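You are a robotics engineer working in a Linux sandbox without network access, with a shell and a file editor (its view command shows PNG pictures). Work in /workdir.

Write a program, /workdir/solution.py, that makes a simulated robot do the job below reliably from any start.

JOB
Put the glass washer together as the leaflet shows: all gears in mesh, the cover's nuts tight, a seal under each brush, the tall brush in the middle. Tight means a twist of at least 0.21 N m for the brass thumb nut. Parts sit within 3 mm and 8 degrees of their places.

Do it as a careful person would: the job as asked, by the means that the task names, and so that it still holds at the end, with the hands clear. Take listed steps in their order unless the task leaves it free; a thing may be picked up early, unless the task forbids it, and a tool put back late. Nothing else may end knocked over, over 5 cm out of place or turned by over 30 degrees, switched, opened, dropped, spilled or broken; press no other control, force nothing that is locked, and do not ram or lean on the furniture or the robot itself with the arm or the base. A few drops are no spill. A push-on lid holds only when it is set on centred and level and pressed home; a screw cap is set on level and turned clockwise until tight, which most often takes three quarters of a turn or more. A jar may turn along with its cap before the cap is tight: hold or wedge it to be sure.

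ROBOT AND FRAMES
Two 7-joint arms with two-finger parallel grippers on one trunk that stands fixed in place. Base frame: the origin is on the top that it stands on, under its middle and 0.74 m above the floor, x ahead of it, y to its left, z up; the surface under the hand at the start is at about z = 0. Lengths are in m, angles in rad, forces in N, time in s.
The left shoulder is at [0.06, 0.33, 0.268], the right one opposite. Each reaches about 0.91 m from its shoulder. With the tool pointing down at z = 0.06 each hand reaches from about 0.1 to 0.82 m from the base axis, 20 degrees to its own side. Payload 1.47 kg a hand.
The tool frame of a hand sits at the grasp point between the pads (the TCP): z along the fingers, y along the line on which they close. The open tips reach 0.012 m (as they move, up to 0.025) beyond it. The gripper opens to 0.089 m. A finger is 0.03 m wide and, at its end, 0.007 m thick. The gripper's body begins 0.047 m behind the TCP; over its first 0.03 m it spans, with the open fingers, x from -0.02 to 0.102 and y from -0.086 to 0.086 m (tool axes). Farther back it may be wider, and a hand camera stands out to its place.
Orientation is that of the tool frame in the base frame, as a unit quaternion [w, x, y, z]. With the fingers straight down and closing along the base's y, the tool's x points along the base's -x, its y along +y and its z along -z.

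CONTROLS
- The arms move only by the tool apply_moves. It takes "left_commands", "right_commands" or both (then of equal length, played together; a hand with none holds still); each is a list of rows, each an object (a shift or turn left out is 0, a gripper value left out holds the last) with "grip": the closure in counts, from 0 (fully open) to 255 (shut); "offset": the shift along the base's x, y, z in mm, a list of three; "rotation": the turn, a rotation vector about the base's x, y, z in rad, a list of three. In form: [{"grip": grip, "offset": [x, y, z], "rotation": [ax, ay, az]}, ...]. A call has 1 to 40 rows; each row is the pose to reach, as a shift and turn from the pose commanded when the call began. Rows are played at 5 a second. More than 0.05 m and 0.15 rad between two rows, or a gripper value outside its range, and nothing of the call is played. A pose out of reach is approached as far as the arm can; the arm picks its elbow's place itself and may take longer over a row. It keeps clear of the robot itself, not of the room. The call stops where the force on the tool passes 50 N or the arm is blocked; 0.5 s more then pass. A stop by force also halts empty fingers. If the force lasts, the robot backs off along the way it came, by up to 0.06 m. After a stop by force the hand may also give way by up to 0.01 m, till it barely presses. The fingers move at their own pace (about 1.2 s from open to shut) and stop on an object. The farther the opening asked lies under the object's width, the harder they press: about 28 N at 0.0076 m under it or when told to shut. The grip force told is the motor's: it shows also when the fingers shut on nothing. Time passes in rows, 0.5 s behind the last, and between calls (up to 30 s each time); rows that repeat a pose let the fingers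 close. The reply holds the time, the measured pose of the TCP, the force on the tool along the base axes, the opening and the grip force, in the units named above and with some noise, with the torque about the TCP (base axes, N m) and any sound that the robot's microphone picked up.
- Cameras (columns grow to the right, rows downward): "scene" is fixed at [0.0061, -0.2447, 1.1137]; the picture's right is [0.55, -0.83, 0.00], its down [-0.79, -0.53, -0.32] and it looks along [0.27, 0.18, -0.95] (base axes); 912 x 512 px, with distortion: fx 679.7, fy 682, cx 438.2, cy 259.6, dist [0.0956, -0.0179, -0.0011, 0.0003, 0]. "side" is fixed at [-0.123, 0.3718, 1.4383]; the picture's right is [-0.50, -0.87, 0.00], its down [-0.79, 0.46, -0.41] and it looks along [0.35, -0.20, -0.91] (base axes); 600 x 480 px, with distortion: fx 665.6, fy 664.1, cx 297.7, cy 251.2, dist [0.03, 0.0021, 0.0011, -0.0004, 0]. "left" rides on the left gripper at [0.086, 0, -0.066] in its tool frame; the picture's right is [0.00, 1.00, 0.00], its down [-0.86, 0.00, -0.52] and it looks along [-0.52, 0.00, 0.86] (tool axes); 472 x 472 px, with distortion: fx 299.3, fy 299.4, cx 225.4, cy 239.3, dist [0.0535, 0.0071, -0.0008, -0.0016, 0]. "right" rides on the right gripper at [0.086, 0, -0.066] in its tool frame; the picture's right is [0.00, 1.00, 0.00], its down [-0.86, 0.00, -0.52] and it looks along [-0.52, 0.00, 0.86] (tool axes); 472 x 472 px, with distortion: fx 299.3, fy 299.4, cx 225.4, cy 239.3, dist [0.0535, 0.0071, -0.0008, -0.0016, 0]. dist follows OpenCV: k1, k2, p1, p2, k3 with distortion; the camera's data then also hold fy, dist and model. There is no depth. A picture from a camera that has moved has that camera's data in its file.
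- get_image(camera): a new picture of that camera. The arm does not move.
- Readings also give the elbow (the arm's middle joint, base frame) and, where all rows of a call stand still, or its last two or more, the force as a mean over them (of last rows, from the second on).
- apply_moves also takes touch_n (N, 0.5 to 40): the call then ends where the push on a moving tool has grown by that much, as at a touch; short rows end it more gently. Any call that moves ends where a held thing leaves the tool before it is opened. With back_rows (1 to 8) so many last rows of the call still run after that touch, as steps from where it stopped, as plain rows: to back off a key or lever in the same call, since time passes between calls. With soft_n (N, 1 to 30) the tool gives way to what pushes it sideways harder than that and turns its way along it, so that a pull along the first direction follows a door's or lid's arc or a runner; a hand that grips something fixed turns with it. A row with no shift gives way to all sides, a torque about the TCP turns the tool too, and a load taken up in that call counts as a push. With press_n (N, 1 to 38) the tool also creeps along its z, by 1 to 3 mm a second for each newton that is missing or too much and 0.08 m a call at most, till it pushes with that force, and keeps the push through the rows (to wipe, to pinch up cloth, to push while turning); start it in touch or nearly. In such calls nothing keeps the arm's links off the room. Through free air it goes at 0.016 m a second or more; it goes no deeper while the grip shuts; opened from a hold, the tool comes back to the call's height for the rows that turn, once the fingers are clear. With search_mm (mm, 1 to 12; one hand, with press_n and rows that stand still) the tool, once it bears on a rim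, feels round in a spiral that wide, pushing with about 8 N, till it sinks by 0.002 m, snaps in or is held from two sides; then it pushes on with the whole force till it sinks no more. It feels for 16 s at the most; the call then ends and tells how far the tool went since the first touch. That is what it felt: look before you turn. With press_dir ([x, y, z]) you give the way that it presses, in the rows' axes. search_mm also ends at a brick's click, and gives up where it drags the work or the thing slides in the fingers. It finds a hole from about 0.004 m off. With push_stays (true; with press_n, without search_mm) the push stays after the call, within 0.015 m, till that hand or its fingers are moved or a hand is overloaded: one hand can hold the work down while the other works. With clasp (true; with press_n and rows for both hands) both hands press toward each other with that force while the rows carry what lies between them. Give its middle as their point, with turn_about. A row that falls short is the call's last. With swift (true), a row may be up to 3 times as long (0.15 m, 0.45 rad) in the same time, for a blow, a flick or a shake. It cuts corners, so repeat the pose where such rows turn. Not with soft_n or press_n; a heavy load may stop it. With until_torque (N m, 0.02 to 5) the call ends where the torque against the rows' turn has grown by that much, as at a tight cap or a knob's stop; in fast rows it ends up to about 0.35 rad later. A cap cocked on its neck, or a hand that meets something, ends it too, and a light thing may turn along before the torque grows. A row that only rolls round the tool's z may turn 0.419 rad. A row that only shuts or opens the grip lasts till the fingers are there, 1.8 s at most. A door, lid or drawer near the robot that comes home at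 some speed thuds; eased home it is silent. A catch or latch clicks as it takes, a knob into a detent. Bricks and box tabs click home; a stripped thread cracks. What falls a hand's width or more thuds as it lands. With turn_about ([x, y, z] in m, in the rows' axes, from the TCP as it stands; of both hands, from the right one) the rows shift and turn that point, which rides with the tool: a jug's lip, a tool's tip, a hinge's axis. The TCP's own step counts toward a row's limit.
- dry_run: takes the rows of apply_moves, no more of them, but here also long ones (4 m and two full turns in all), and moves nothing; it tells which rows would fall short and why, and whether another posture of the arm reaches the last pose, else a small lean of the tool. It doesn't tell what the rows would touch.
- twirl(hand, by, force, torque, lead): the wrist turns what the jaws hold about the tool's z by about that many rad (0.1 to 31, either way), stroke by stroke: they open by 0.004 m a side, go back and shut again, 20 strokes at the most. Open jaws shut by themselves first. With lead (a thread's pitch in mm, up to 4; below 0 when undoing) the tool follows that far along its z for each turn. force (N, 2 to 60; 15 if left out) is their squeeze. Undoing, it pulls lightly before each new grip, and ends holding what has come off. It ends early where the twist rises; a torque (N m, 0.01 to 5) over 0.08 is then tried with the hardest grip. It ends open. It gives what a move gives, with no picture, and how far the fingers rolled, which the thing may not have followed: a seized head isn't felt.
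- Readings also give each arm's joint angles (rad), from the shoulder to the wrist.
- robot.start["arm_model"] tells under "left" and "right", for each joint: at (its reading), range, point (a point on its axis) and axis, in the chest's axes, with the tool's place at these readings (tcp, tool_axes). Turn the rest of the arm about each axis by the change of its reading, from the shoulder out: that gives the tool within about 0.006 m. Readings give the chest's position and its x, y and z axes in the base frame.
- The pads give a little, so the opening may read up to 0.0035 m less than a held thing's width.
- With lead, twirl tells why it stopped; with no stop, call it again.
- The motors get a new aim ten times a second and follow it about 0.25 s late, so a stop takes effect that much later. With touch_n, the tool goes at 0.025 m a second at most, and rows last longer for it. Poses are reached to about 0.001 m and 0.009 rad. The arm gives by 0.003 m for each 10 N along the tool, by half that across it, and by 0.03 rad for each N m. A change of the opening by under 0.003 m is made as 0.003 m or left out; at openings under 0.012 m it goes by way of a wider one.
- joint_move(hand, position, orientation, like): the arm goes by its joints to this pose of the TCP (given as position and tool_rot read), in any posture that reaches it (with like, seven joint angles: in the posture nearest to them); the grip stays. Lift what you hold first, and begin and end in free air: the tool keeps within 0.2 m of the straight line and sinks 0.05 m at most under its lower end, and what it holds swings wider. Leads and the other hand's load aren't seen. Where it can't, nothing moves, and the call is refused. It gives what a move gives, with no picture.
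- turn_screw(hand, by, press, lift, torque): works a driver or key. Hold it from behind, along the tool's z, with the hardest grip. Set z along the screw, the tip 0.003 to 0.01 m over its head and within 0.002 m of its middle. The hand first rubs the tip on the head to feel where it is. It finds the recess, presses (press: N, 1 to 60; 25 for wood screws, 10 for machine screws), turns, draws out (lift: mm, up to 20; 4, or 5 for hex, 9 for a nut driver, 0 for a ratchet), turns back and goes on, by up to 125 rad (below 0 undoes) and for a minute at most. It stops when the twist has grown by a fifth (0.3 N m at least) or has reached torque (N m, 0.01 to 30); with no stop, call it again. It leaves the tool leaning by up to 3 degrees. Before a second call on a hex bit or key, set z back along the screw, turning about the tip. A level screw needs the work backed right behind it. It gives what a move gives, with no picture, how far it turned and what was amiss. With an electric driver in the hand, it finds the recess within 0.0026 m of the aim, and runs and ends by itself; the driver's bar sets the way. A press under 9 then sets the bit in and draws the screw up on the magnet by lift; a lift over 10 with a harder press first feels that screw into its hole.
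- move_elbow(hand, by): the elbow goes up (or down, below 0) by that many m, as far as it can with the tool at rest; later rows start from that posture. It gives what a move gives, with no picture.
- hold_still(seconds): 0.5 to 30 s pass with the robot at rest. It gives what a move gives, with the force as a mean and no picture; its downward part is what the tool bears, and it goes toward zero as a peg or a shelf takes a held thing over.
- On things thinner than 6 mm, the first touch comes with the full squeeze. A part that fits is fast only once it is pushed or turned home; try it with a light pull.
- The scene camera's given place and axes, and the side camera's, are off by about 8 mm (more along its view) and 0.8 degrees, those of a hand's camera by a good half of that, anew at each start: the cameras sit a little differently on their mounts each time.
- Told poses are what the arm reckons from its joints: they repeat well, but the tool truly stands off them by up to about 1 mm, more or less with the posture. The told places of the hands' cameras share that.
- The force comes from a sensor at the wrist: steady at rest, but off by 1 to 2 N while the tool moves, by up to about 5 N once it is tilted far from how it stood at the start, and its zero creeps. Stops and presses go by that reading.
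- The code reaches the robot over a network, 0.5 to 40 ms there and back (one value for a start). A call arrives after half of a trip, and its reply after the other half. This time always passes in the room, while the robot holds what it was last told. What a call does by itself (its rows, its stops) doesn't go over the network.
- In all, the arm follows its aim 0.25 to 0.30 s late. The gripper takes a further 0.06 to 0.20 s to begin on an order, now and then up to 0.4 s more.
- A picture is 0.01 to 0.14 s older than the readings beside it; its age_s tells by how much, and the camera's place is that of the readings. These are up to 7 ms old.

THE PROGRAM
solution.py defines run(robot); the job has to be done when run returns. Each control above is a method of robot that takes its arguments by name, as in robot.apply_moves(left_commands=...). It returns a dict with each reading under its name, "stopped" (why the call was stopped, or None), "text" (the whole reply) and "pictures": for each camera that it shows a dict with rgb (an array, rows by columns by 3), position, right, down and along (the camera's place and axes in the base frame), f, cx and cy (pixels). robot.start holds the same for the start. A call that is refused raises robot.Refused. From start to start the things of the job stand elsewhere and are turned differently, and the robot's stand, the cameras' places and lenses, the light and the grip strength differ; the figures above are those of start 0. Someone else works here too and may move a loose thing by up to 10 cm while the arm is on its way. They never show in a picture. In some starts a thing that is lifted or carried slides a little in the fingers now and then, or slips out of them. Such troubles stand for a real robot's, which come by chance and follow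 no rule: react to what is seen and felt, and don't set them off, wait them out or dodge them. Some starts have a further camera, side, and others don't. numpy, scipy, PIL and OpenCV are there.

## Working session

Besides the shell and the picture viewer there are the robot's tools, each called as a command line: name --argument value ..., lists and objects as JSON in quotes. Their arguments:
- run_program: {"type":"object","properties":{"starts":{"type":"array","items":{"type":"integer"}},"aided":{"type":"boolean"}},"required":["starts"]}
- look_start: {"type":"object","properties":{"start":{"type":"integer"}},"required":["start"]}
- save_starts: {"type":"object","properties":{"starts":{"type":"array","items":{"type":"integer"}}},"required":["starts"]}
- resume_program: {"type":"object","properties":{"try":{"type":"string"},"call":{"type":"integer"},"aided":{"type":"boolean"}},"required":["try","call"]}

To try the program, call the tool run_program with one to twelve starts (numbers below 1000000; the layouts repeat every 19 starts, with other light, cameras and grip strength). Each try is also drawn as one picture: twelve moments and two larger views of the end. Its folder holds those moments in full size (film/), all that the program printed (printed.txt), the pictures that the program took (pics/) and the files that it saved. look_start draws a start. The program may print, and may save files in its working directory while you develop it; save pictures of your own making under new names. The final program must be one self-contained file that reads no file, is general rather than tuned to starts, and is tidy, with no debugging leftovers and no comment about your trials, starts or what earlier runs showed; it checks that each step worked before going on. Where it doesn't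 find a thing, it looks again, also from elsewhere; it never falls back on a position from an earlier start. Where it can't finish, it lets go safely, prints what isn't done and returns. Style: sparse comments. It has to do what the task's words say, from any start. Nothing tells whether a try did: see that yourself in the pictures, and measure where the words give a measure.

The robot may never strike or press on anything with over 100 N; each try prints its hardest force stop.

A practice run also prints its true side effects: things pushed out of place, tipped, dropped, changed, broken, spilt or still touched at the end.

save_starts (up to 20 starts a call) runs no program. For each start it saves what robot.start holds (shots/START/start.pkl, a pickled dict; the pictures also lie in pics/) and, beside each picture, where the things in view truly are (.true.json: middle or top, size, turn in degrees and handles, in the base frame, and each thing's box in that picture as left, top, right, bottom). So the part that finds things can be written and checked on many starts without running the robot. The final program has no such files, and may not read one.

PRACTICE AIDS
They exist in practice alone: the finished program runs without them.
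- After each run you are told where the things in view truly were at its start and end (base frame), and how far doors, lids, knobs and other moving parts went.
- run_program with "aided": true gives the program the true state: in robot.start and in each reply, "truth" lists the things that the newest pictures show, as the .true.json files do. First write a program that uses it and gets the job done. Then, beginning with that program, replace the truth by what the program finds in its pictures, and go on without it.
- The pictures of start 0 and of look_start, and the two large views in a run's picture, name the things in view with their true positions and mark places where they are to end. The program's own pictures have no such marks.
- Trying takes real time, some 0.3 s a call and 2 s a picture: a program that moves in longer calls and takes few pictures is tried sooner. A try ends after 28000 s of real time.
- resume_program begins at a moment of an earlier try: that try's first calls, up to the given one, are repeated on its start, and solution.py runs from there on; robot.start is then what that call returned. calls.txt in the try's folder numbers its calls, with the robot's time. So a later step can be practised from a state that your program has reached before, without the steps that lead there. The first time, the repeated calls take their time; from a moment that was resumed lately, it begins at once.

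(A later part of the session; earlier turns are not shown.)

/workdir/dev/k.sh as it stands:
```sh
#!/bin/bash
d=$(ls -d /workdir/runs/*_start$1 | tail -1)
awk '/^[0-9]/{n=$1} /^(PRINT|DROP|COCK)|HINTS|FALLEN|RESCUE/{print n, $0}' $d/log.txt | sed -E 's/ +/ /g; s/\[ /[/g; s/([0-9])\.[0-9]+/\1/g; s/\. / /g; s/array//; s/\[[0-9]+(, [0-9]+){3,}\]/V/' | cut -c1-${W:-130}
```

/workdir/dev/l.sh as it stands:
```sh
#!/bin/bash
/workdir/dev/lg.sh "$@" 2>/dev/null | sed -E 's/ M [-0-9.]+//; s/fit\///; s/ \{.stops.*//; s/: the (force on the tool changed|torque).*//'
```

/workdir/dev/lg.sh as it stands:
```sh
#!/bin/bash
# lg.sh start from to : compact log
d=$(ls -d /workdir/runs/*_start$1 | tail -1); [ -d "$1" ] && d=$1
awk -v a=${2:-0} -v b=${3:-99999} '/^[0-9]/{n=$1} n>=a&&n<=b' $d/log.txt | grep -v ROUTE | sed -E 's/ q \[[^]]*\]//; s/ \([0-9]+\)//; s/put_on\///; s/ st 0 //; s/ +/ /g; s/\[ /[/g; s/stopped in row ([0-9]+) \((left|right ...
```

```bash
cd /workdir && sed -i "s/s\/array\/\/'/s\/array\/\/; s\/\\\\[[0-9]+(, [0-9]+){3,}\\\\]\/V\/'/" dev/k.sh && for s in 6 8 3; do echo "=== $s"; dev/k.sh $s | head -42; done
```

```text
=== 6
178 DROP cover 0 [355 227 171]
179 PRINT 6 X cover
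208 PRINT 6 the cover is not where it was seen
254 PRINT 6 the cover is not where it was seen
266 DROP nut 0 [439 81 185]
267 PRINT 7 X nut
389 PRINT 8 the nut is not where it was seen
401 PRINT 8 the nut is not where it was seen
414 PRINT 8 the nut is not where it was seen
433 COCK
456 PRINT 9 the seal is not on its seat
520 HINTS seal
580 COCK
604 PRINT 10 the seal is not on its seat
670 HINTS seal
713 PRINT 10 the seal is not on its seat
779 HINTS seal
820 PRINT 10 the seal does not go home
821 PRINT 11 no seal is in sight
887 HINTS seal
887 PRINT 11 no seal is in sight
949 HINTS seal
949 PRINT 11 no seal is in sight
951 PRINT 12 no seal is in sight
1009 HINTS seal
1009 PRINT 12 no seal is in sight
1071 HINTS seal
1071 PRINT 12 no seal is in sight
1073 PRINT 13 no seal is in sight
1131 HINTS seal
1131 PRINT 13 no seal is in sight
1193 HINTS seal
1193 PRINT 13 no seal is in sight
1196 PRINT sim 1795 s, real 3668 s, cpu 478 s
=== 8
178 DROP cover 0 [401 280 170]
179 PRINT 6 X cover
190 PRINT 6 the cover is not where it was seen
202 PRINT 6 the cover is not where it was seen
214 DROP nut 0 [316 21 176]
215 PRINT 7 X nut
286 HINTS nut [376 -20 64.]
298 FALLEN nut [376 -20 64.] V (([374, -20, 58]), 0, 26)
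298 RESCUE PLAN left 13 (-5, -5, 9)
298 RESCUE PLAN right 12 (-5, -5, 9)
302 PRINT 7 the nut is not where it was seen
370 HINTS nut [376 -20 64.]
383 FALLEN nut [376 -20 64.] V (([375, -20, 58]), 0, -48)
383 RESCUE PLAN left 13 (-5, -5, 9)
383 RESCUE PLAN right 12 (-5, -5, 9)
387 PRINT 7 the nut is not where it was seen
398 DROP nut 0 [445 -50 154]
399 PRINT 8 X nut
472 HINTS nut [376 -20 64.] [416 -114 10.]
485 FALLEN nut [376 -20 64.] V (([375, -20, 58]), 0, 54)
485 RESCUE PLAN left 12 (-5, -5, 7)
485 RESCUE PLAN right 12 (-5, -5, 7)
489 PRINT 8 the nut is not where it was seen
557 HINTS nut [376 -20 64.] [416 -114 10.]
570 FALLEN nut [376 -20 64.] V (([375, -20, 58]), 0, 115)
570 RESCUE PLAN left 13 (5, 5, -170)
570 RESCUE PLAN right 13 (-5, -5, 10)
575 PRINT 8 the nut is not where it was seen
594 COCK
619 PRINT 9 the seal is not on its seat
686 HINTS seal [528 476 148.]
691 PRINT 9 the left arm has no clear way
751 HINTS seal [528 476 148.]
756 PRINT 9 the left arm has no clear way
776 COCK
796 PRINT 10 the seal is not on its seat
864 HINTS seal [524 474 160.]
882 FALLEN seal [524 474 160.] V None
923 PRINT 10 the seal is not on its seat
991 HINTS seal [528 476 148.]
996 PRINT 10 the left arm has no clear way
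1047 PRINT 11 the seal is not on its seat
=== 3
254 COCK
311 PRINT 12 stopped in row 1 (right hand): the force on the tool passed 
403 DROP short brush 0 [371 28 165]
404 PRINT 14 X short brush
470 HINTS short brush [518 82 22.] [562 -458 10.] [546 -400 82.] [458 88 10.] [486 -408 106.]
487 FALLEN short brush [518 82 22.] V (([520, 82, 24]), 90, 10)
487 RESCUE PLAN left 43 (-75, 15, -170)
487 RESCUE PLAN right 44 (-85, 5, -170)
491 PRINT 14 the short brush is not where it was seen
560 HINTS short brush [518 82 22.] [558 -450 10.] [536 -394 82.] [458 88 10.] [172 8 160.]
577 FALLEN short brush [518 82 22.] V (([520, 82, 24]), 90, 10)
577 RESCUE PLAN left 44 (-85, 5, -170)
577 RESCUE PLAN right 44 (-85, 5, -170)
606 FALLEN short brush [439 370 30] V (([439, 360, 31]), 90, -155)
606 RESCUE PLAN left 8 (-55, 35, 25)
606 RESCUE PLAN right 7 (-55, 35, 25)
631 PRINT 14 the short brush slipped out of the hand
658 DROP short brush 0 [294 406 111]
659 PRINT 16 X short brush
720 HINTS short brush [320 392 22.] [536 -412 160.] [564 -466 10.] [508 -502 136.] [172 6 160.]
733 FALLEN short brush [320 392 22.] V (([327, 390, 31]), 89, -11)
733 RESCUE PLAN left 9 (-55, 34, 169)
733 RESCUE PLAN right 69 (-115, -26, 169)
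777 DROP short brush 0 [408 297 120]
778 PRINT 17 X short brush
840 HINTS short brush [342 254 40.] [534 -410 160.] [564 -462 10.] [472 -502 124.] [172 12 154.]
853 FALLEN short brush [342 254 40.] V (([337, 252, 28]), 94, -159)
853 RESCUE PLAN left 137 (-115, -21, 20)
853 RESCUE PLAN right 138 (-105, -11, 20)
857 PRINT 17 the right arm has no clear way
918 HINTS short brush [342 254 40.] [556 -450 10.] [538 -392 82.] [172 4 160.] [474 -500 124.]
930 FALLEN short brush [342 254 40.] V (([337, 253, 27]), 94, -159)
930 RESCUE PLAN left 130 (-115, -21, 20)
930 RESCUE PLAN right 131 (-105, -11, 20)
935 PRINT 17 the right arm has no clear way
947 DROP tall brush 0 [520 -157 231]
948 PRINT 18 X tall brush
1015 HINTS tall brush [404 -130 28.] [434 -182 34.] [354 -96 28.] [410 -70 28.] [464 -128 34.]
1028 FALLEN tall brush [404 -130 28.] V (([401, -127, 25]), 86, 132)
1028 RESCUE PLAN left 11 (-55, 31, -48)
1028 RESCUE PLAN right 12 (-55, 31, -48)
1047 PRINT 18 the tall brush is not where it was seen
```

```bash
cd /workdir && W=150 dev/l.sh 8 178 203 | grep -vE "travel|^[0-9]+ [0-9.]+ . (recover/)?(survey|track_washer)" | head -24; echo; W=150 dev/l.sh 8 298 303; echo; W=150 dev/l.sh 3 487 492; echo;  W=150 dev/l.sh 3 577 590; echo; W=150 dev/l.sh 3 606 634
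```

```text
DROP cover 0.24194309358662877 [401.95 280.53 170.35]
PRINT 6 X cover
180 278.1 l recover/let_go/rise [354.9 115. 215.8] h-73.9/-0.1 gap 44.4 g 0.1 F [-0.2 0.3 -0.2] 
 MEASURE 184 base slack 1.5 [292.65 34.03 0. ] moved [0.36 -0.26] -0.02 share 0.97
 STOCK None ta(495,-381,5) sh(483,-181,5) sh(240,328,5) sh(238,235,5) sh(213,438,5) nu(488,-253,5) nu(491,-309,5) se(423,-340,5) se(426,-395,5) se(413
 PLAN left cover [402.69 311.03 5. ] 0.0 0
190 292.5 l fetch/take [403. 310.6 79.2] h-6.5/-0.0 gap 46.7 g 0.0 F [-0.1 0.4 -0.2] 
 MEASURE 191 cover slack 6 [402.17 308.4 5. ] moved [-0.52 -2.63] -0.64 share 0.47
 MEASURE 191 cover slack 18 [402.18 308.44 5. ] moved [-0.51 -2.58] -0.64 share 0.46
PRINT 6 the cover is not where it was seen
192 294.4 l recover/let_go/rise [402.3 311.1 189.9] h-6.5/-0.0 gap 46.7 g 0.0 F [0. 0.4 0.1] 
 MEASURE 196 base slack 1.5 [292.96 33.9 0. ] moved [0.66 -0.39] -0.01 share 0.97
 STOCK None ta(495,-381,5) sh(483,-181,5) sh(240,328,5) sh(238,235,5) sh(213,438,5) nu(488,-253,5) nu(491,-309,5) se(423,-340,5) se(426,-395,5) se(413
 PLAN left cover [403.45 307.71 5. ] 0.0 0
202 308.1 l fetch/take [403.6 307.7 79.5] h-7.3/0.2 gap 47.6 g 0.1 F [-0.3 0.4 -0.4] 
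 MEASURE 203 cover slack 6 [402.04 308.08 5. ] moved [-1.41 0.37] -0.08 share 0.43
 MEASURE 203 cover slack 18 [402.03 308.04 5. ] moved [-1.42 0.33] -0.09 share 0.42
PRINT 6 the cover is not where it was seen

298 476.9 r recover/rescue/look_round [366.7 13.8 239.6] h105.0/-0.2 gap 88.8 g 0.0 F [0.3 0.3 -0.7] 
 FALLEN nut [376. -20. 64.] [224, 229, 233, 236, 240, 244, 247, 251, 254, 257, 261, 264, 268, 272, 276, 280, 284, 287, 290, 293, 296, 299] (array([374
 RESCUE PLAN left 13.0 (-5, -5, 9)
 RESCUE PLAN right 12.8 (-5, -5, 9)
300 489.3 r recover/rescue/take/travel [375.2 -20.4 122.5] h8.4/-5.4 gap 88.8 g 0.2 F [0.2 0.2 -0.5] 
301 490.9 r recover/rescue/take/travel [375.7 -19.9 122.2] h8.5/-5.4 gap 36.4 g 0.1 F [0.2 0.4 -0.5] 
302 491.9 r recover/rescue/take [375.7 -19.9 122.2] h8.5/-5.4 gap 36.4 g 0.1 F [0. 0.3 -0.4] 
 MEASURE 303 nut slack 6 [374.92 -20.35 50.48] moved [0. 0.] 0.00 share 0.00
 MEASURE 303 nut slack 18 [374.92 -20.35 50.48] moved [0. 0.] 0.00 share 0.00
PRINT 7 the nut is not where it was seen

487 690.4 l recover/rescue/look_round [525.5 65.7 240. ] h115.1/15.0 gap 88.9 g 0.1 F [-0.2 0.2 0.3] 
 FALLEN short brush [518. 82. 22.] [413, 416, 419, 424, 428, 432, 435, 439, 442, 446, 449, 452, 456, 459, 462, 465, 468, 471, 475, 481, 484, 488] (arr
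 RESCUE PLAN left 43.3 (-75, 15, -170)
 RESCUE PLAN right 44.3 (-85, 5, -170)
489 709.7 l recover/rescue/take/travel [576. 90.9 189.6] h-170.2/14.7 gap 88.9 g 0.1 F [-0.1 0.4 0. ] 
490 711.5 l recover/rescue/take/travel [576. 90.9 85.1] h-170.2/15.0 gap 33.8 g 0.2 F [0. 0.5 0.1] 
491 712.5 l recover/rescue/take [576.1 90.9 85.3] h-170.2/15.0 gap 33.8 g 0.1 F [0.1 0.4 0.1] 
 MEASURE 492 short brush slack 6 [464.81 75.72 24.76] moved [-1.05 2.63] -0.00 share 0.35
 MEASURE 492 short brush slack 18 [464.81 75.72 24.76] moved [-1.05 2.64] -0.00 share 0.35
PRINT 14 the short brush is not where it was seen

577 858.7 l recover/rescue/look_round [525. 66.2 239.1] h115.0/15.1 gap 88.6 g 0.1 F [0.2 0.2 0.2] 
 FALLEN short brush [518. 82. 22.] [502, 505, 508, 511, 515, 519, 523, 527, 530, 533, 537, 540, 543, 547, 550, 553, 557, 561, 565, 571, 574, 578] (arr
 RESCUE PLAN left 44.3 (-85, 5, -170)
 RESCUE PLAN right 44.7 (-85, 5, -170)
579 875.1 l recover/rescue/take/travel [490.4 89.9 199.8] h-27.4/-12.5 gap 88.6 g 0.0 F [0.2 0.2 0.2] 
580 878.8 l recover/rescue/take/travel [572.5 90.7 168.2] h-169.9/5.0 gap 88.6 g 0.1 F [0.2 0.4 0.1] 
581 880.7 l recover/rescue/take/travel [572.2 91.1 87.5] h-170.0/5.0 gap 33.5 g 0.1 F [0.2 0.3 0.4] 
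582 881.7 l recover/rescue/take [572.3 91.1 87.5] h-170.0/5.0 gap 33.5 g 0.2 F [0.2 0.3 0.3] 
 MEASURE 583 short brush slack 6 [467.06 74.08 24.37] moved [1.1 0.81] 0.00 share 0.55
 MEASURE 583 short brush slack 18 [467.08 74.09 24.37] moved [1.12 0.82] 0.00 share 0.55
584 882.7 l recover/rescue/take/settle [573.7 90.9 83. ] h-170.0/5.0 gap 33.5 g 0.0 F [0. 0.4 0.2] 
585 885.1 l recover/rescue/take/lower [573.7 91.5 38.8] h-170.0/5.0 gap 33.5 g 0.1 F [0. 0.4 0.3] 
586 886.4 l recover/rescue/take/lift/grip [573.7 91.4 38.9] h-170.0/5.0 gap 21.6 g 25.4 F [0. 0.2 0.5] 
587 888.3 l recover/rescue/take/lift/rise [573.5 91.8 109.3] h-170.0/5.0 gap 21.6 g 25.1 F [0.1 0.4 -0.4] 
588 890.5 l recover/rescue/let_go/set_down/travel [573. 91.3 129.5] h-170.0/5.1 gap 21.6 g 25.1 F [0.1 0.3 -0.5] 
589 893.0 l recover/rescue/let_go/set_down/travel [387.7 243.1 200.2] h-72.3/-2.3 gap 21.6 g 25.2 F [0. 0.4 -0.3] 
590 895.3 l recover/rescue/let_go/set_down/travel [387. 346.1 129.2] h25.2/5.1 gap 21.6 g 25.2 F [-0.5 0.4 -0.3] 

606 919.9 l recover/rescue/look_round [430.9 404.5 240.4] h105.1/0.1 gap 88.9 g 0.1 F [-0.2 0.4 0.3] 
 FALLEN short brush [439.53 370.51 30.03] [598, 601, 604, 607] (array([439.97, 360.74, 31.74]), 90, -155)
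 RESCUE PLAN left 8.9 (-55, 35, 25)
 RESCUE PLAN right 7.5 (-55, 35, 25)
608 936.0 l recover/rescue/take/use/park/travel [389.9 467.8 230.2] h-0.1/0.2 gap 88.9 g 0.1 F [-0.1 0.4 0.3] 
609 939.5 r recover/rescue/take/travel [428.2 -59. 199.8] h9.1/14.6 gap 88.9 g 0.1 F [-0.2 0.5 -0.6] 
610 941.5 r recover/rescue/take/travel [382.7 334.6 88.7] h24.6/35.1 gap 88.9 g 0.1 F [-0.2 0.7 -0.7] 
611 943.6 r recover/rescue/take/travel [382.9 335.7 87. ] h24.6/35.1 gap 33.8 g 0.1 F [0.1 0.7 -0.5] 
612 944.6 r recover/rescue/take [383.2 335.5 87.1] h24.6/35.1 gap 33.8 g 0.1 F [0.1 0.6 -0.4] 
 MEASURE 613 short brush slack 6 [488.27 382.8 32.07] moved [-1.99 -1.07] -0.00 share 0.62
 MEASURE 613 short brush slack 18 [488.27 382.8 32.07] moved [-1.99 -1.06] -0.00 share 0.62
614 945.6 r recover/rescue/take/settle [381.1 334.4 81.7] h24.6/35.1 gap 33.8 g 0.1 F [0. 0.5 -0.4] 
615 948.0 r recover/rescue/take/lower [380.9 334.5 38.6] h24.6/35.1 gap 33.8 g 0.1 F [-0.3 0.8 -0.4] 
616 949.1 r recover/rescue/take/lift/grip [380.8 334.5 38.4] h24.6/35.1 gap 21.6 g 24.9 F [-0.2 0.7 -0.6] 
617 950.9 r recover/rescue/take/lift/rise [381.5 334.1 107.9] h24.6/35.0 gap 21.6 g 24.8 F [-0.2 0.6 -1.2] 
618 953.7 r recover/rescue/let_go/set_down/travel [381. 333.7 228.8] h24.7/35.0 gap 21.6 g 24.9 F [0.2 1. -1. ] 
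619 955.2 r recover/rescue/let_go/set_down/travel [389.4 35.5 230.4] h26.2/-8.2 gap 21.6 g 24.7 F [-0.1 0.4 -1. ] 
620 956.8 r recover/rescue/let_go/set_down/travel [343.2 -139.5 228.9] h24.4/-54.7 gap 21.6 g 25.2 F [-0.1 0.4 -0.9] 
621 957.7 r recover/rescue/let_go/set_down/travel [342.7 -139.5 162. ] h24.5/-55.0 gap 21.6 g 24.7 F [-0.2 0.5 -1.2] 
622 961.4 r recover/rescue/let_go/set_down/lower [342.5 -140.4 123.2] h24.5/-55.0 gap 21.6 g 25.3 F [-0.2 0.3 0.3]STOP16: the force on the tool
623 962.4 r recover/rescue/let_go/grip [342.5 -140.4 123.1] h24.5/-55.0 gap 31.7 g 0.1 F [0. 0.3 -0.3] 
624 963.9 r recover/rescue/let_go/rise [342.9 -139.8 210. ] h24.5/-54.9 gap 31.7 g 0.0 F [-0.5 0.5 -0.4] 
 PLAN right short brush [336.35 -142.73 5.01] 0.0 0
625 966.4 r fetch/take/travel [336.3 -142.6 171. ] h34.6/0.1 gap 31.7 g 0.1 F [-0.2 0.7 -0.4] 
626 967.4 r fetch/take [336.4 -142.7 170.9] h34.6/-0.2 gap 31.7 g 0.0 F [-0.2 0.5 -0.5] 
 MEASURE 627 short brush slack 6 [334.95 -144.35 5.01] moved [-1.4 -1.62] -0.00 share 0.67
 MEASURE 627 short brush slack 18 [334.96 -144.35 5.01] moved [-1.39 -1.61] -0.00 share 0.66
628 968.3 r fetch/take/settle [335.2 -144.3 165.9] h34.6/-0.2 gap 31.7 g 0.0 F [0. 0.9 -0.6] 
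629 970.6 r fetch/take/lower [334.8 -144.1 121.9] h34.6/-0.2 gap 31.7 g 0.1 F [0.2 0.4 -0.1] 
630 971.8 r fetch/take/lift/grip [334.6 -144.1 121.6] h34.6/0.4 gap 22.0 g 25.4 F [0.2 0.2 -0.3] 
631 973.6 r fetch/take/lift/rise [334.9 -144.5 192.5] h34.6/0.4 gap 21.6 g 0.3 F [0.2 0.5 -0.2] 
PRINT 14 the short brush slipped out of the hand
632 974.2 r let_go/rise [334.8 -144.7 199.5] h34.6/0.1 gap 0.0 g 20.3 F [0.1 0.3 -0.8]STOP1: the held thing left the tool; the commanded pose i
633 975.2 r let_go/rise [334.8 -144.8 209.8] h34.6/0.1 gap 0.0 g 20.4 F [0.1 0.7 -0.3] 
 PLAN left short brush [238.32 337.37 5. ] 2.5 -15
634 977.4 r fetch/take/use/park/travel [390.4 -330.6 230.3] h-0.0/-0.1 gap 0.0 g 20.2 F [0. 0.5 -0.5] 
```

```bash
cd /workdir && cat src/b_vision.py; cat dev/off.py | head -70
```

```text
# ---------------------------------------------------------------- measuring in pictures

MOUNT = frame((86.4, 0, -66), turn([0, -0.5436, 0]) @ turn(np.pi / 2 * UP))


@dataclass
class Trace:
    """Points along an outline, with their pixels and outward normals."""
    contrast: str
    points: np.ndarray
    pixels: np.ndarray
    normals: np.ndarray


class View:
    """A picture of a hand camera."""

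    def __init__(self, picture, position, gap, mount):
        axes = np.stack([picture['right'], picture['down'], picture['along']], 1)
        self.tool = frame(position, Rotation.from_matrix(axes).as_matrix() @ MOUNT[:3, :3].T)
        self.gap, self.mount = gap, mount
        self.focal = np.array([picture['f'], picture.get('fy', picture['f'])])
        self.centre = np.array([picture['cx'], picture['cy']])
        self.distortion = np.array(picture.get('dist', [0] * 5), float)
        self.rgb = picture['rgb'].astype(np.float32)
        grey = self.rgb.mean(2)
        self.channels = {'any': self.rgb, 'dark': -grey, 'glint': 80 * np.log(grey + 10),
                         'fuzzy': cv2.GaussianBlur(-160 * np.log(grey + 20), (0, 0), 2)}

    @property
    def camera(self):
        return self.tool @ self.mount

    def pixels(self, points):
        """Projects points that are given in the camera's frame."""
        x, y = np.clip(points[:, :2] / np.maximum(points[:, 2:], 1), -4, 4).T
        k1, k2, p1, p2, k3 = self.distortion
        r = np.minimum(x * x + y * y, 2)
        gain = 1 + r * (k1 + r * (k2 + r * k3)) + 2 * (p1 * y + p2 * x)
        return np.c_[x * gain + p2 * r, y * gain + p1 * r] * self.focal + self.centre

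    def project(self, points):
        return self.pixels(carry(inverse(self.camera), points))

    def layers(self, parts, hand=True):
        """For each pixel, the level of the highest known piece that covers it."""
        image = np.full(self.rgb.shape[:2], -100, np.float32)
        for pieces, pose in [(p.kind.pieces, p.pose) for p in parts] + hand * [(finger_pieces(self.gap), self.tool)]:
            self.outlines(pieces, inverse(self.camera) @ pose, pose[2, 3], image)
        return image

    def outlines(self, pieces, relative, z, layers, step=1.5):
        """Paints pieces into the layers; gives points along their outlines, as pixels too, and their normals."""
        found = []
        for piece in pieces:
            points = piece.points
            seen = carry(relative, points)
            if seen[:, 2].max() < 30:
                continue
            if seen[:, 2].min() < 20:
                points = clipped(points, seen[:, 2] - 20)
                seen = carry(relative, points)
            flat = seen[:, :2] / seen[:, 2:] * self.focal
            hull = cv2.convexHull(flat.astype(np.float32), returnPoints=False)[:, 0]
            hull = np.r_[hull, hull[0]]
            way = np.r_[0, np.cumsum(length(np.diff(flat[hull], axis=0)))]
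            stops = np.linspace(0, way[-1], int(np.clip(way[-1] / step, 6, 1500)), endpoint=False)
            weighted = np.c_[points[hull], np.ones(len(hull))] / seen[hull, 2:]
            weighted = np.stack([np.interp(stops, way, column) for column in weighted.T], 1)
            points = weighted[:, :3] / weighted[:, 3:]
            pixels = self.pixels(carry(relative, points))
            along = np.roll(pixels, -1, 0) - np.roll(pixels, 1, 0)
            paint(layers, pixels, z + piece.level)
            found.append((piece, points, pixels, along[:, ::-1] * (1, -1) / (length(along)[:, None] + 1e-9)))
        return found

    def traces(self, pieces, relative, z, layers):
        """The outlines that nothing hides, one trace for each sort of contrast."""
        layers, rows = layers.copy(), {}
        for piece, points, pixels, normals in self.outlines(pieces, relative, z, layers):
            level = z + piece.level
            free = ((points[:, 2] > piece.foot) & (sample(layers, pixels + 2 * normals, np.inf) < level - .05)
                    & (sample(layers, pixels - 1.5 * normals, np.inf) < level + .05))
            if piece.contrast and free.any():
                rows.setdefault(piece.contrast, []).append(np.c_[points, pixels, normals][free])
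        return [Trace(contrast, *np.hsplit(np.vstack(group), [3, 5])) for contrast, group in rows.items()]

    def steps(self, trace, shifts, width):
        """The step in the picture across each point of a trace, for rows of shifts."""
        inner, outer = (cv2.remap(self.channels[trace.contrast],
                                  (trace.pixels + side * width * trace.normals + shifts).astype(np.float32), None,
                                  cv2.INTER_LINEAR if width > 1 else cv2.INTER_CUBIC, borderMode=cv2.BORDER_REPLICATE)
                        for side in (-1, 1))
        return length(inner - outer) / 1.7 if trace.contrast == 'any' else inner - outer

    def edges(self, trace, reach):
        """Offsets along the normals to the best edges nearby, and their weights."""
        weight = .2 if trace.contrast == 'fuzzy' else 1
        reach += 5 * (1 - weight)
        offsets = np.arange(-reach, reach + .01, .25)
        steps = self.steps(trace, offsets[:, None, None] * trace.normals, .75)
        peaks = (steps[1:-1] >= steps[:-2]) & (steps[1:-1] >= steps[2:])
        best = np.argmax(peaks * steps[1:-1] * np.exp(-.35 * (offsets[1:-1, None] / reach) ** 2), 0)
        columns = np.arange(len(best))
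        before, top, after = (steps[best + k, columns] for k in range(3))
        fine = np.clip(.5 * (before - after) / np.minimum(before - 2 * top + after, -1e-6), -1, 1)
        return offsets[best + 1] + .25 * fine, weight * (peaks[best, columns] & (top > 4))

    def share(self, traces):
        """How much of the sharp outlines lies on edges."""
        edges = [self.edges(trace, 3) for trace in traces if trace.contrast != 'fuzzy']
        return np.concatenate([np.zeros(8)] + [weights * (abs(offsets) < 1.2) for offsets, weights in edges]).mean()


def clipped(points, depth):
    """What remains of a convex set of points where depth is positive."""
    front, back = depth > 0, depth <= 0
    share = depth[front, None] / (depth[front, None] - depth[back])
    cuts = points[front, None] + share[..., None] * (points[back] - points[front, None])
    return np.vstack([points[front], cuts.reshape(-1, 3)])


def sample(image, pixels, outside=0):
    column, row = np.round(pixels).astype(int).T
    inside = (column > 1) & (row > 1) & (column < image.shape[1] - 2) & (row < image.shape[0] - 2)
    return np.where(inside, image[row * inside, column * inside], outside)


def paint(layers, outline, level):
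    low = np.clip(outline.min(0), 0, layers.shape[::-1]).astype(int)
    high = np.clip(outline.max(0) + 2, 0, layers.shape[::-1]).astype(int)
    window = layers[low[1]:high[1], low[0]:high[0]]
    if window.size:
        mask = cv2.fillPoly(np.zeros(window.shape, np.uint8), [np.round(outline - low).astype(np.int32)], 1)
        window[(mask > 0) & (window < level)] = level


class Fit:
    """Finds the parameters that lay outlines on edges.

    A sight is (view, pieces, z, layers); relatives(parameters) gives each one's pose in its camera's frame.
    """

    def __init__(self, sights, relatives, count):
        self.sights, self.relatives, self.x = sights, relatives, np.zeros(count)

    def traces(self):
        return [view.traces(pieces, relative, z, layers)
                for (view, pieces, z, layers), relative in zip(self.sights, self.relatives(self.x))]

    def flows(self):
        """Each trace with its view, and how its pixels move with each parameter."""
        nearby = [self.relatives(self.x + change / 100) for change in np.eye(len(self.x))]
        return [(view, trace, 100 * np.stack([view.pixels(carry(p, trace.points)) - trace.pixels for p in poses]))
                for (view, *_), traces, poses in zip(self.sights, self.traces(), zip(*nearby)) for trace in traces]

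    def search(self, ranges, blur=1.7):
        """Tries many values within the ranges, ever closer round the best ones."""
        flows = [(view, Trace(t.contrast, t.points[::k], t.pixels[::k], t.normals[::k]), flow[:, ::k], k ** .5)
                 for view, t, flow in self.flows() for k in [len(t.points) // 150 + 1]]
        dice, best = np.random.default_rng(0), np.zeros((30, len(self.x)))
        for size, width, count in ((1, blur, 80), (.15, blur ** .5, 25), (.05, 1.1, 15)):
            trials = np.vstack([best, *(best + size * np.multiply(ranges, dice.uniform(-1, 1, (count, *best.shape))))])
            scores = sum(weight * np.tanh(view.steps(trace, np.tensordot(trials, flow, 1), width) / 15).sum(1)
                         for view, trace, flow, weight in flows)
            best = trials[np.argsort(-scores * np.ones(len(trials)), kind='stable')[:30]]
        self.x = self.x + best[0]
        return self

    def refine(self, spread, reaches=(4, 3, 2, 1.5)):
        """Robust least squares; the last unknown is how far blur swells all outlines."""
        prior = np.diag(np.r_[spread, .1] ** -2.0)
        for reach in reaches:
            rows = [np.zeros((0, len(prior) + 1))]
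            for view, trace, flow in self.flows():
                offsets, weights = view.edges(trace, reach)
                rows.append(np.c_[(flow * trace.normals).sum(2).T, np.ones(len(offsets)), offsets] * weights[:, None])
            slopes, offsets = np.vstack(rows)[:, :-1], np.vstack(rows)[:, -1]
            step = np.zeros(len(prior))
            for _ in range(8):
                weighted = slopes.T / (1 + ((slopes @ step - offsets) * 3 / reach) ** 2)
                step = np.linalg.solve(weighted @ slopes + prior, weighted @ offsets - prior @ np.r_[self.x, 0])
            self.x = self.x + step[:-1]
        return self

    def shares(self):
        return [view.share(traces) for (view, *_), traces in zip(self.sights, self.traces())]


def slid(pose, change):
    """Moved about on its support."""
    return nudged(pose, np.r_[change[:2], 0, 0, 0, change[2]])


def measure(view, part, others, slack):
    """Refines where a part stands; gives its pose and how well it matches."""
    kind = part.kind
    reach = apart(part.pose, view.camera) + kind.radius
    before = [other for other in others if other is not part and apart(other.pose, view.camera) - other.kind.radius < reach]
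    sight = view, kind.pieces, part.position[2], view.layers(before)
    ranges = slack, slack, 1000 * min(slack / kind.radius, np.radians(kind.period / 2)) + .01
    fit = Fit([sight], lambda x: [inverse(view.camera) @ slid(part.pose, x)], 3).search(ranges).refine(ranges)
    return slid(part.pose, fit.x), fit.shares()[0]


def measure_held(view, load, slide, spin, ranges, spread):
    """Refines how a part lies between the pads: shifted across, slid down, tipped and spun."""
    pads, down = frame((0, 0, fingertip(view.gap) - 8)), -load.pose[:3, 2]

    def shifted(x):
        shift = x[0] * np.cross((0, 1, 0), down) + (slide + x[1]) * down + (0, x[4], 0)
        return pads @ nudge([*shift, 0, x[2], 0]) @ inverse(pads) @ load.pose @ upright(0, 0, 0, spin + x[3])

    camera = inverse(view.mount) @ np.diag([1, view.gap / SEAL.width if load.kind is SEAL else 1, 1, 1])
    fit = Fit([(view, load.kind.pieces, 0, view.layers([]))], lambda x: [camera @ shifted(x)], 5)
    twist = 90 / load.kind.radius if load.kind.period else .001
    fit.search((*ranges, twist, 0)).refine((*spread, twist, .1))
    return shifted(fit.x), fit.shares()[0]


def calibrate(views, base=None, others=()):
    """Finds how the camera sits on the hand: from the fingers, and from the base seen from several sides."""
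    mount = views[0].mount
    sights = [(view, finger_pieces(view.gap), 0, view.layers([], hand=False)) for view in views]
    if base is None:
        fit = Fit(sights, lambda x: [inverse(mount @ nudge(x))] * len(views), 6)
        fit.search((12, 12, 24, 0, 0, 0), 4).search((2, 2, 4, 0, 0, 25)).refine([10] * 3 + [3] * 3)
        return mount @ nudge(fit.x), None

    def relatives(x):
        camera, place = inverse(mount @ nudge(x)), slid(base.pose, x[6:9])
        return [camera] * len(views) + [camera @ inverse(view.tool @ nudge(error)) @ place
                                        for view, error in zip(views, x[9:].reshape(-1, 6))]

    sights += [(view, BASE.pieces, 0, view.layers(others)) for view in views]
    spread = [10] * 8 + [50] + ([.2] * 3 + [.7] * 3) * len(views)
    x = Fit(sights, relatives, len(spread)).refine(spread, (6, 5, 4, 3, 2, 1.5, 1.5)).x
    return mount @ nudge(x), slid(base.pose, x[6:9])
# offline helpers: loads src into this namespace
import glob,json,pickle,sys,time
for f in sorted(glob.glob('/workdir/src/[a-y]_*.py')): exec(compile(open(f).read(),f,'exec'))
np.set_printoptions(precision=2,suppress=True,linewidth=190)
LOGS={int(f.split('start')[1].split('/')[0]):f for f in sorted(glob.glob('/workdir/runs/00[89]_start*/log.pkl'))}
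def load(f,tag=None,h=None,mount=MOUNT):
    out=[]
    for t,hh,p,r in pickle.load(open(f,'rb')):
        if (tag is None or t in tag.split()) and h in(None,hh):
            v=View(p,1000*np.array(r[hh+'_position']),1000*r[hh+'_finger_gap'],mount);v.tag=t;v.hand=hh;out.append(v)
    return out
NAMES={'glass washer base':BASE,'gear cover':COVER,'orange drive pinion':PINION,'white brush gear':GEAR,'shaft seal':SEAL,'short brush':SHORT_BRUSH}
def truth(s):
    D={}
    for f in glob.glob(f'/workdir/shots/{s%19}/pics/*.true.json'):
        j=json.load(open(f)); j=j['things'] if isinstance(j,dict) else j
        for t in j:
            c=np.array(t['centre'])*1000;k=NAMES[t['name']]
            D[tuple(c.round())]=Part(k,upright(c[0],c[1],0 if k is BASE else 5*(c[2]-k.height/2>2.5),t['yaw']))
    return list(D.values())
def tw(M):
    D=inverse(MOUNT)@M;return np.r_[D[:3,3],1000*turn_between(np.eye(4),D)]
def overlay(v,parts,S=2,crop=None,hand=True,text=''):
    im=cv2.resize(np.clip(v.rgb[:,:,::-1],0,255).astype(np.uint8),None,fx=S,fy=S,interpolation=cv2.INTER_CUBIC)
    L=v.layers(parts)
    for pcs,pose in [(p.kind.pieces,p.pose) for p in parts]+hand*[(finger_pieces(v.gap),v.tool)]:
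        z=pose[2,3]
        for pc,X,p,n in v.outlines(pcs,inverse(v.camera)@pose,z,L):
            l=z+pc.level;free=(sample(L,p+2*n,np.inf)<l-.05)&(sample(L,p-1.5*n,np.inf)<l+.05)
            for q in p[free]: cv2.circle(im,tuple(int(a) for a in (q+.5)*S),int(S>3),(255,0,255) if pc.contrast else (255,255,0),-1)
    if crop is not None:
        c=v.project(np.array([crop[0]],float))[0]*S;im=cv2.getRectSubPix(im,(crop[1],)*2,tuple(float(a) for a in np.clip(c,0,472*S-1)))
    im=im[::-1,::-1].copy();cv2.putText(im,text,(4,16),0,.55,(0,255,255),2);return im
def mont(ims,cols,out='/tmp/a.png'):
    ims=list(ims)
    while len(ims)%cols: ims.append(ims[0]*0)
    cv2.imwrite(out,np.vstack([np.hstack(ims[i:i+cols]) for i in range(0,len(ims),cols)]))
def fulltruth(s):
    T=truth(s);P=[p for p in T if p.kind is PINION][0];b=[p for p in T if p.kind is SHORT_BRUSH and p.position[0]>380][0]
    a=azimuth(b.position-P.position)-azimuth([140,194.5]);u=toward(a-90)
    return T+[Part(NUT,frame(b.position+u*d)) for d in(72,128)]+[Part(TALL_BRUSH,frame(b.position+u*200))]
try: MOUNTS=pickle.load(open('/workdir/dev/mounts.pkl','rb'))
except Exception: pass
KINDS={k.name:k for k in (BASE,PINION,GEAR,COVER,NUT,SEAL,SHORT_BRUSH,TALL_BRUSH)}
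def _part(p): return p and Part(KINDS[p[0]],p[1])
def rundir(s): return s if isinstance(s,str) else sorted(glob.glob(f'/workdir/runs/*_start{s}'))[-1]
def views(s,ns=None,tag=None):
    d=rundir(s);out={}
    fs=sorted((f[:-4] for f in glob.glob(d+'/pics/*.png') if '/000_' not in f and f.endswith(('left.png','right.png'))),key=lambda f:int(f.split('/')[-1].split('_')[0]))
    R=pickle.load(open(d+'/views.pkl','rb'))
    for f,r in zip(fs[-len(R):],R):
        if (ns is not None and r['n'] not in ns) or (tag and tag not in r['tag']): continue
        try: p=json.load(open(f+'.json'))
        except FileNotFoundError: print('no',f);continue
        p['rgb']=cv2.imread(f+'.png')[:,:,::-1]
        v=View(p,r['position'],r['gap'],r['mount']);v.n=r['n'];v.tag=r['tag'];v.hand=r['hand'];v.r=r
        v.parts=[_part(q) for q in r['parts']];v.load=_part(r['load']);v.fitted=[_part(q) for q in r['fitted']];v.trays=r['trays'];out[v.n]=v
    return out
```

```bash
cd /workdir && cat > dev/lq.sh <<'E'
#!/bin/bash
# with ROUTE lines and joints
d=$(ls -d /workdir/runs/*_start$1 | tail -1)
awk -v a=$2 -v b=$3 '/^[0-9]/{n=$1} n>=a&&n<=b' $d/log.txt | grep -v STOCK | sed -E 's/ [0-9.]+ \([0-9]+\)//; s/recover\///; s/ gap.* F / F /; s/ M [-0-9.]+//; s/ +/ /g; s/\[ /[/g; s/stopped in row ([0-9]+) \((left|right) hand\)/STOP\1/; s/\[[0-9]+(, [0-9]+){3,}\]/V/; s/(ROUTE hazard [-0-9.]+ stops .).*/\1/' | cut -c1-${W:-230}
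E
chmod +x dev/lq.sh; dev/lq.sh 0 483 490; echo; dev/lq.sh 0 719 722; echo; dev/lq.sh 9 209 213; echo; dev/lq.sh 9 697 703; echo; dev/lq.sh 5 616 620;
```

```text
484 r rescue/take/use/park/travel [389.2 -329.9 230.4] h0.0/-0.1 F [-0.2 0.2 -0.2] q [-0. -0.48 0. 2.49 0. 1.14 -0. ] st 0 
 ROUTE hazard 6.2 stops 3
485 l rescue/take/travel [389.3 25.3 199.8] h-72.5/17.3 F [-0.2 -0.1 -0.2] q [0.47 -0.04 0.07 2.23 0.58 1.03 -0.99] st 0 
486 l rescue/take/travel [382.6 -180.3 177.2] h-109.0/35.4 F [-0.3 -0.4 -0.3] q [0.7 0.49 0.08 1.66 0.8 1.12 -1.42] st 0 
487 l rescue/take/travel [366.5 -258.6 145.8] h-123.6/52.2 F [12.9 32.6 3.5] q [0.66 0.74 0.24 1.47 0.94 1.09 -1.74] st 0 
488 l rescue/take/travel [353.8 -282.3 133.2] h-126.6/60.0 F [-1.2 0.4 0.6] q [0.61 0.84 0.34 1.43 1. 1.06 -1.87] st 0 STOP3: the force on the tool passed its limit at 63 N (the readings are from after the stop) (hand on the 
PRINT 4 STOP3: the force on the tool passed 
489 l let_go/rise [352.9 -281.9 212.7] h-126.7/57.7 F [-0.7 -3. 1. ] q [0.61 0.71 0.33 1.4 0.94 1.14 -1.71] st 0 
 ROUTE hazard 6.2 stops 2
490 l track_washer/overview/travel [302.3 -128. 249.4] h-65.9/5.3 F [-0.3 -0.4 -0.3] q [0.78 0.12 0.16 1.87 0.39 1.15 -0.36] st 0 

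719 r rescue/look_round/travel [258.7 -4.6 239.9] h105.0/-0.1 F [-0.5 0.4 0.4] q [1.06 -0.3 -0.03 2.32 -0.02 1.13 -0.8 ] st 0 
720 r rescue/look_round [258.8 -4.5 239.9] h104.8/-0.1 F [-0.5 0.3 0.5] q [1.06 -0.3 -0.03 2.32 -0.02 1.13 -0.79] st 0 
 FALLEN gear [268. -38. 88.] V (array([261.46, -45.75, 42.19]), 164, -96)
 RESCUE PLAN left 55.2 (-125, 39, 84)
 RESCUE PLAN right 54.8 (-125, 39, 84)
 ROUTE hazard 117.7 stops 3
PRINT 5 the right arm has no clear way
722 r let_go/rise [259.3 -4.9 254.7] h104.8/-0.1 F [-0.1 0.3 0.2] q [1.06 -0.31 -0.03 2.29 -0.01 1.17 -0.8 ] st 0 
 PLAN left cover [386.12 338.28 5. ] 40.9 -30
 PLAN right cover [386.12 338.28 5. ] 41.7 -30
 ROUTE hazard 282.4 stops 3
PRINT 6 the right arm has no clear way

210 l rescue/look_round/travel [521.2 461.4 240.4] h-72.9/1.9 F [-0.2 -0.4 0. ] q [-1.54 0.6 1.54 1.83 -0.55 1.42 -1.13] st 1 
211 l rescue/look_round/travel [556.6 447.8 239.5] h-134.9/14.9 F [-0.5 -0.4 0.1] q [-1.19 0.63 1.22 1.55 -0.41 1.55 -2.29] st 0 
212 l rescue/look_round [556.5 447.8 239.5] h-134.9/14.9 F [-0.6 -0.4 0. ] q [-1.19 0.63 1.22 1.56 -0.41 1.55 -2.29] st 0 
 ROUTE hazard 90.2 stops 3
PRINT 2 the left arm has no clear way

698 r rescue/take/travel [181.1 -340.1 350.1] h114.7/14.9 F [-0.6 1.7 0.4] q [-0.48 -1.06 0.01 2.42 0.18 1.98 -2.42] st 0 
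699 r rescue/take/travel [153.3 -322.9 349.3] h-6.8/-30.4 F [-0.3 0.7 0.4] q [-0.87 -0.99 0.43 2.34 0.12 2.22 -0.55] st 0 
700 r rescue/take/travel [153.1 -323.3 217.4] h-6.9/-31.1 F [0.1 1.1 0.8] q [-0.32 -0.91 0.2 2.75 0.13 1.84 -0.13] st 0 STOP6: the arm was blocked (arm near the robot's body); the commanded pose is now the measured one 
PRINT 4 STOP6: the arm was blocked (arm near
701 r let_go/rise [153.7 -323.3 233.2] h-6.9/-31.0 F [-0.4 0.9 0.3] q [-0.33 -0.92 0.19 2.71 0.12 1.88 -0.13] st 22 
 ROUTE hazard 9.9 stops 2
702 r track_washer/overview/use/park/travel [153.4 -323.2 264.7] h-6.9/-31.1 F [-0.6 1. 0.7] q [-0.18 -0.9 0.07 2.62 0.07 1.96 -0.03] st 14 {'right hand out of reach, approached as far as the arm can': "row 2 (row 2: the arm would
703 r track_washer/overview/use/park/travel [153.5 -323.1 264.6] h-5.9/-31.1 F [-0.1 1.1 0.8] q [-0.17 -0.9 0.07 2.62 0.07 1.96 -0.04] st 14 {'right hand out of reach, approached as far as the arm can': "row 1 (row 1: the arm woul
PRINT 4 the right hand cannot rise

616 l rescue/look_round/travel [532.1 247.2 240.3] h-25.1/14.9 F [0. 0.7 -0.3] q [0.14 -0.14 0.01 2.24 0.1 0.8 -0.35] st 0 
617 l rescue/look_round [532.2 247.2 240.6] h-25.2/14.8 F [0. 0.7 -0.3] q [0.14 -0.14 0.01 2.24 0.1 0.8 -0.35] st 0 
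 ROUTE hazard 6.0 stops 2
619 l rescue/look_round/travel [531.2 235.4 240. ] h15.0/14.8 F [0. 0.6 -0.5] q [0.22 -0.13 0.03 2.22 -0.17 0.83 0.6 ] st 0 
620 l rescue/look_round [531.1 235.3 240.2] h14.7/14.8 F [0.1 0.6 -0.5] q [0.22 -0.13 0.03 2.22 -0.16 0.83 0.6 ] st 0 
 ROUTE hazard 76.9 stops 3
PRINT 5 the left arm has no clear way
```

```bash
cd /workdir && grep -h "^488 " runs/025_start0/log.txt | cut -c200-400; grep -h "^488" runs/025_start0/calls.txt | cut -c1-400; for s in 7 18 4; do echo "=== $s"; W=110 dev/k.sh $s | grep -v "None$" | head -44; done
```

```text
and): the force on the tool passed its limit at 63 N (the readings are from after the stop) (hand on the  
488 966.1 s apply_moves
=== 7
252 PRINT 11 the fingers missed the seal
284 COCK
394 DROP short brush 0 [449 61 181]
394 PRINT 14 the right arm refused a move: row 7 steps farther than a row
449 DROP short brush 0 [347 303 129]
450 PRINT 16 X short brush
512 HINTS short brush [260 198 34.] [698 630 82.] [546 -448 76.] [562 -508 16.] [388 -440 88.]
525 FALLEN short brush [260 198 34.] V (([256, 194, 32]), 104, -98)
525 RESCUE PLAN left 187 (-115, -11, 83)
525 RESCUE PLAN right 186 (-115, -11, 83)
547 PRINT 16 stopped (right hand): the force on the tool passed its limit
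608 HINTS short brush [260 198 34.] [698 630 76.] [560 -506 22.] [544 -448 76.] [320 192 106.]
620 FALLEN short brush [260 198 34.] V (([256, 194, 32]), 104, -99)
620 RESCUE PLAN left 187 (-115, -11, 83)
620 RESCUE PLAN right 186 (-115, -11, 83)
625 PRINT 16 the right arm has no clear way
637 DROP short brush 0 [299 357 133]
638 PRINT 17 X short brush
699 HINTS short brush [322 382 22.] [260 198 34.] [698 630 82.] [548 -450 76.] [560 -510 22.]
712 FALLEN short brush [322 382 22.] V (([329, 379 , 30]), 89, -9)
712 RESCUE PLAN left 9 (-55, 34, 171)
712 RESCUE PLAN right 37 (-115, -26, 171)
741 FALLEN short brush [260 198 34.] V (([256, 194, 32]), 104, -98)
741 RESCUE PLAN left 186 (-115, -11, 84)
741 RESCUE PLAN right 185 (-115, -11, 84)
798 DROP tall brush 0 [549 -155 246]
799 PRINT 18 X tall brush
863 HINTS tall brush [314 -172 28.] [344 -224 34.] [284 -120 22.] [374 -170 88.] [254 -174 10.]
924 PRINT 18 no tall brush is in sight
987 HINTS tall brush [316 -170 28.] [346 -222 34.] [264 -140 10.] [318 -110 40.] [282 -220 10.]
1000 FALLEN tall brush [316 -170 28.] V (([314, -167, 30]), 89, 121)
1000 RESCUE PLAN left 26 (-85, 4, -59)
1000 RESCUE PLAN right 27 (-95, -6, -59)
1005 PRINT 18 the tall brush is not where it was seen
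1009 PRINT sim 1713 s, real 3431 s, cpu 475 s
=== 18
250 COCK
363 DROP short brush 0 [450 -25 141]
364 PRINT 14 X short brush
433 HINTS short brush [364 -94 28.] [536 -414 160.] [162 -70 160.] [558 -470 10.] [684 786 10.]
446 FALLEN short brush [364 -94 28.] V (([360, -96, 30]), 89, -97)
446 RESCUE PLAN left 9 (-55, 34, 83)
446 RESCUE PLAN right 6 (-35, 54, 83)
505 DROP short brush 0 [298 441 103]
506 PRINT 16 X short brush
567 HINTS short brush [460 428 22.] [162 -70 160.] [534 -410 160.] [172 12 160.] [564 -462 10.]
580 FALLEN short brush [460 428 22.] V (([456, 421, 30 ]), 90, -65)
580 RESCUE PLAN left 28 (-95, -5, 116)
580 RESCUE PLAN right 95 (-75, 15, 116)
584 PRINT 16 the short brush is not where it was seen
644 HINTS short brush [460 428 22.] [536 -412 160.] [164 -70 160.] [564 -466 10.] [172 12 160.]
657 FALLEN short brush [460 428 22.] V (([456, 421, 30]), 90, -65)
657 RESCUE PLAN left 28 (-95, -6, 115)
657 RESCUE PLAN right 96 (-75, 14, 115)
661 PRINT 16 the short brush is not where it was seen
670 DROP short brush 0 [260 494 118]
671 PRINT 17 X short brush
731 HINTS short brush [200 428 28.] [460 428 22.] [162 -70 160.] [536 -412 160.] [558 -468 10.]
744 FALLEN short brush [200 428 28.] V (([196, 421, 31]), 90, -72)
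744 RESCUE PLAN left 20 (-55, 35, 108)
744 RESCUE PLAN right 40 (-55, 35, 108)
799 PRINT 17 the right arm has no clear way
860 HINTS short brush [470 440 10.] [538 -414 160.] [162 -70 160.] [560 -470 10.] [676 786 10.]
872 FALLEN short brush [470 440 10.] V (([470, 427, 29]), 90, -63)
872 RESCUE PLAN left 168 (-75, 15, 118)
872 RESCUE PLAN right 242 (-65, 25, 118)
885 PRINT 17 the right arm has no clear way
896 DROP tall brush 0 [524 -215 237]
897 PRINT 18 X tall brush
962 HINTS tall brush [698 -114 22.] [642 -136 46.] [696 -174 58.] [650 -76 28.]
964 FALLEN tall brush [698 -114 22.] V (([687, -132, 25]), 90, -46)
964 RESCUE PLAN left 411 (-115, -25, 134)
964 RESCUE PLAN right 383 (-115, -25, 134)
989 PRINT 18 no tall brush is in sight
1061 HINTS tall brush [698 -114 22.] [640 -130 46.] [696 -174 58.] [656 -70 28.]
1063 FALLEN tall brush [698 -114 22.] V (([687, -132 , 26]), 89, -46)
1063 RESCUE PLAN left 408 (-115, -26, 134)
1063 RESCUE PLAN right 383 (-115, -26, 134)
1088 PRINT 18 no tall brush is in sight
1092 PRINT sim 1843 s, real 3646 s, cpu 560 s
=== 4
71 PRINT 2 the gear is not where it was seen
270 COCK
344 PRINT 13 the hand met something at the seal
359 PRINT 13 the seal is not where it was seen
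373 PRINT 13 the seal is not where it was seen
385 DROP short brush 0 [355 -65 168]
386 PRINT 14 X short brush
461 HINTS short brush [512 -618 10.] [496 -560 64.] [438 -544 112.] [172 -52 160.] [314 -90 64.]
480 PRINT 14 stopped (right hand): the arm was blocked (forearm on someth
482 PRINT 14 stopped (right hand): the arm was blocked; the commanded pos
483 PRINT sim 723 s, real 1658 s, cpu 119 s
```

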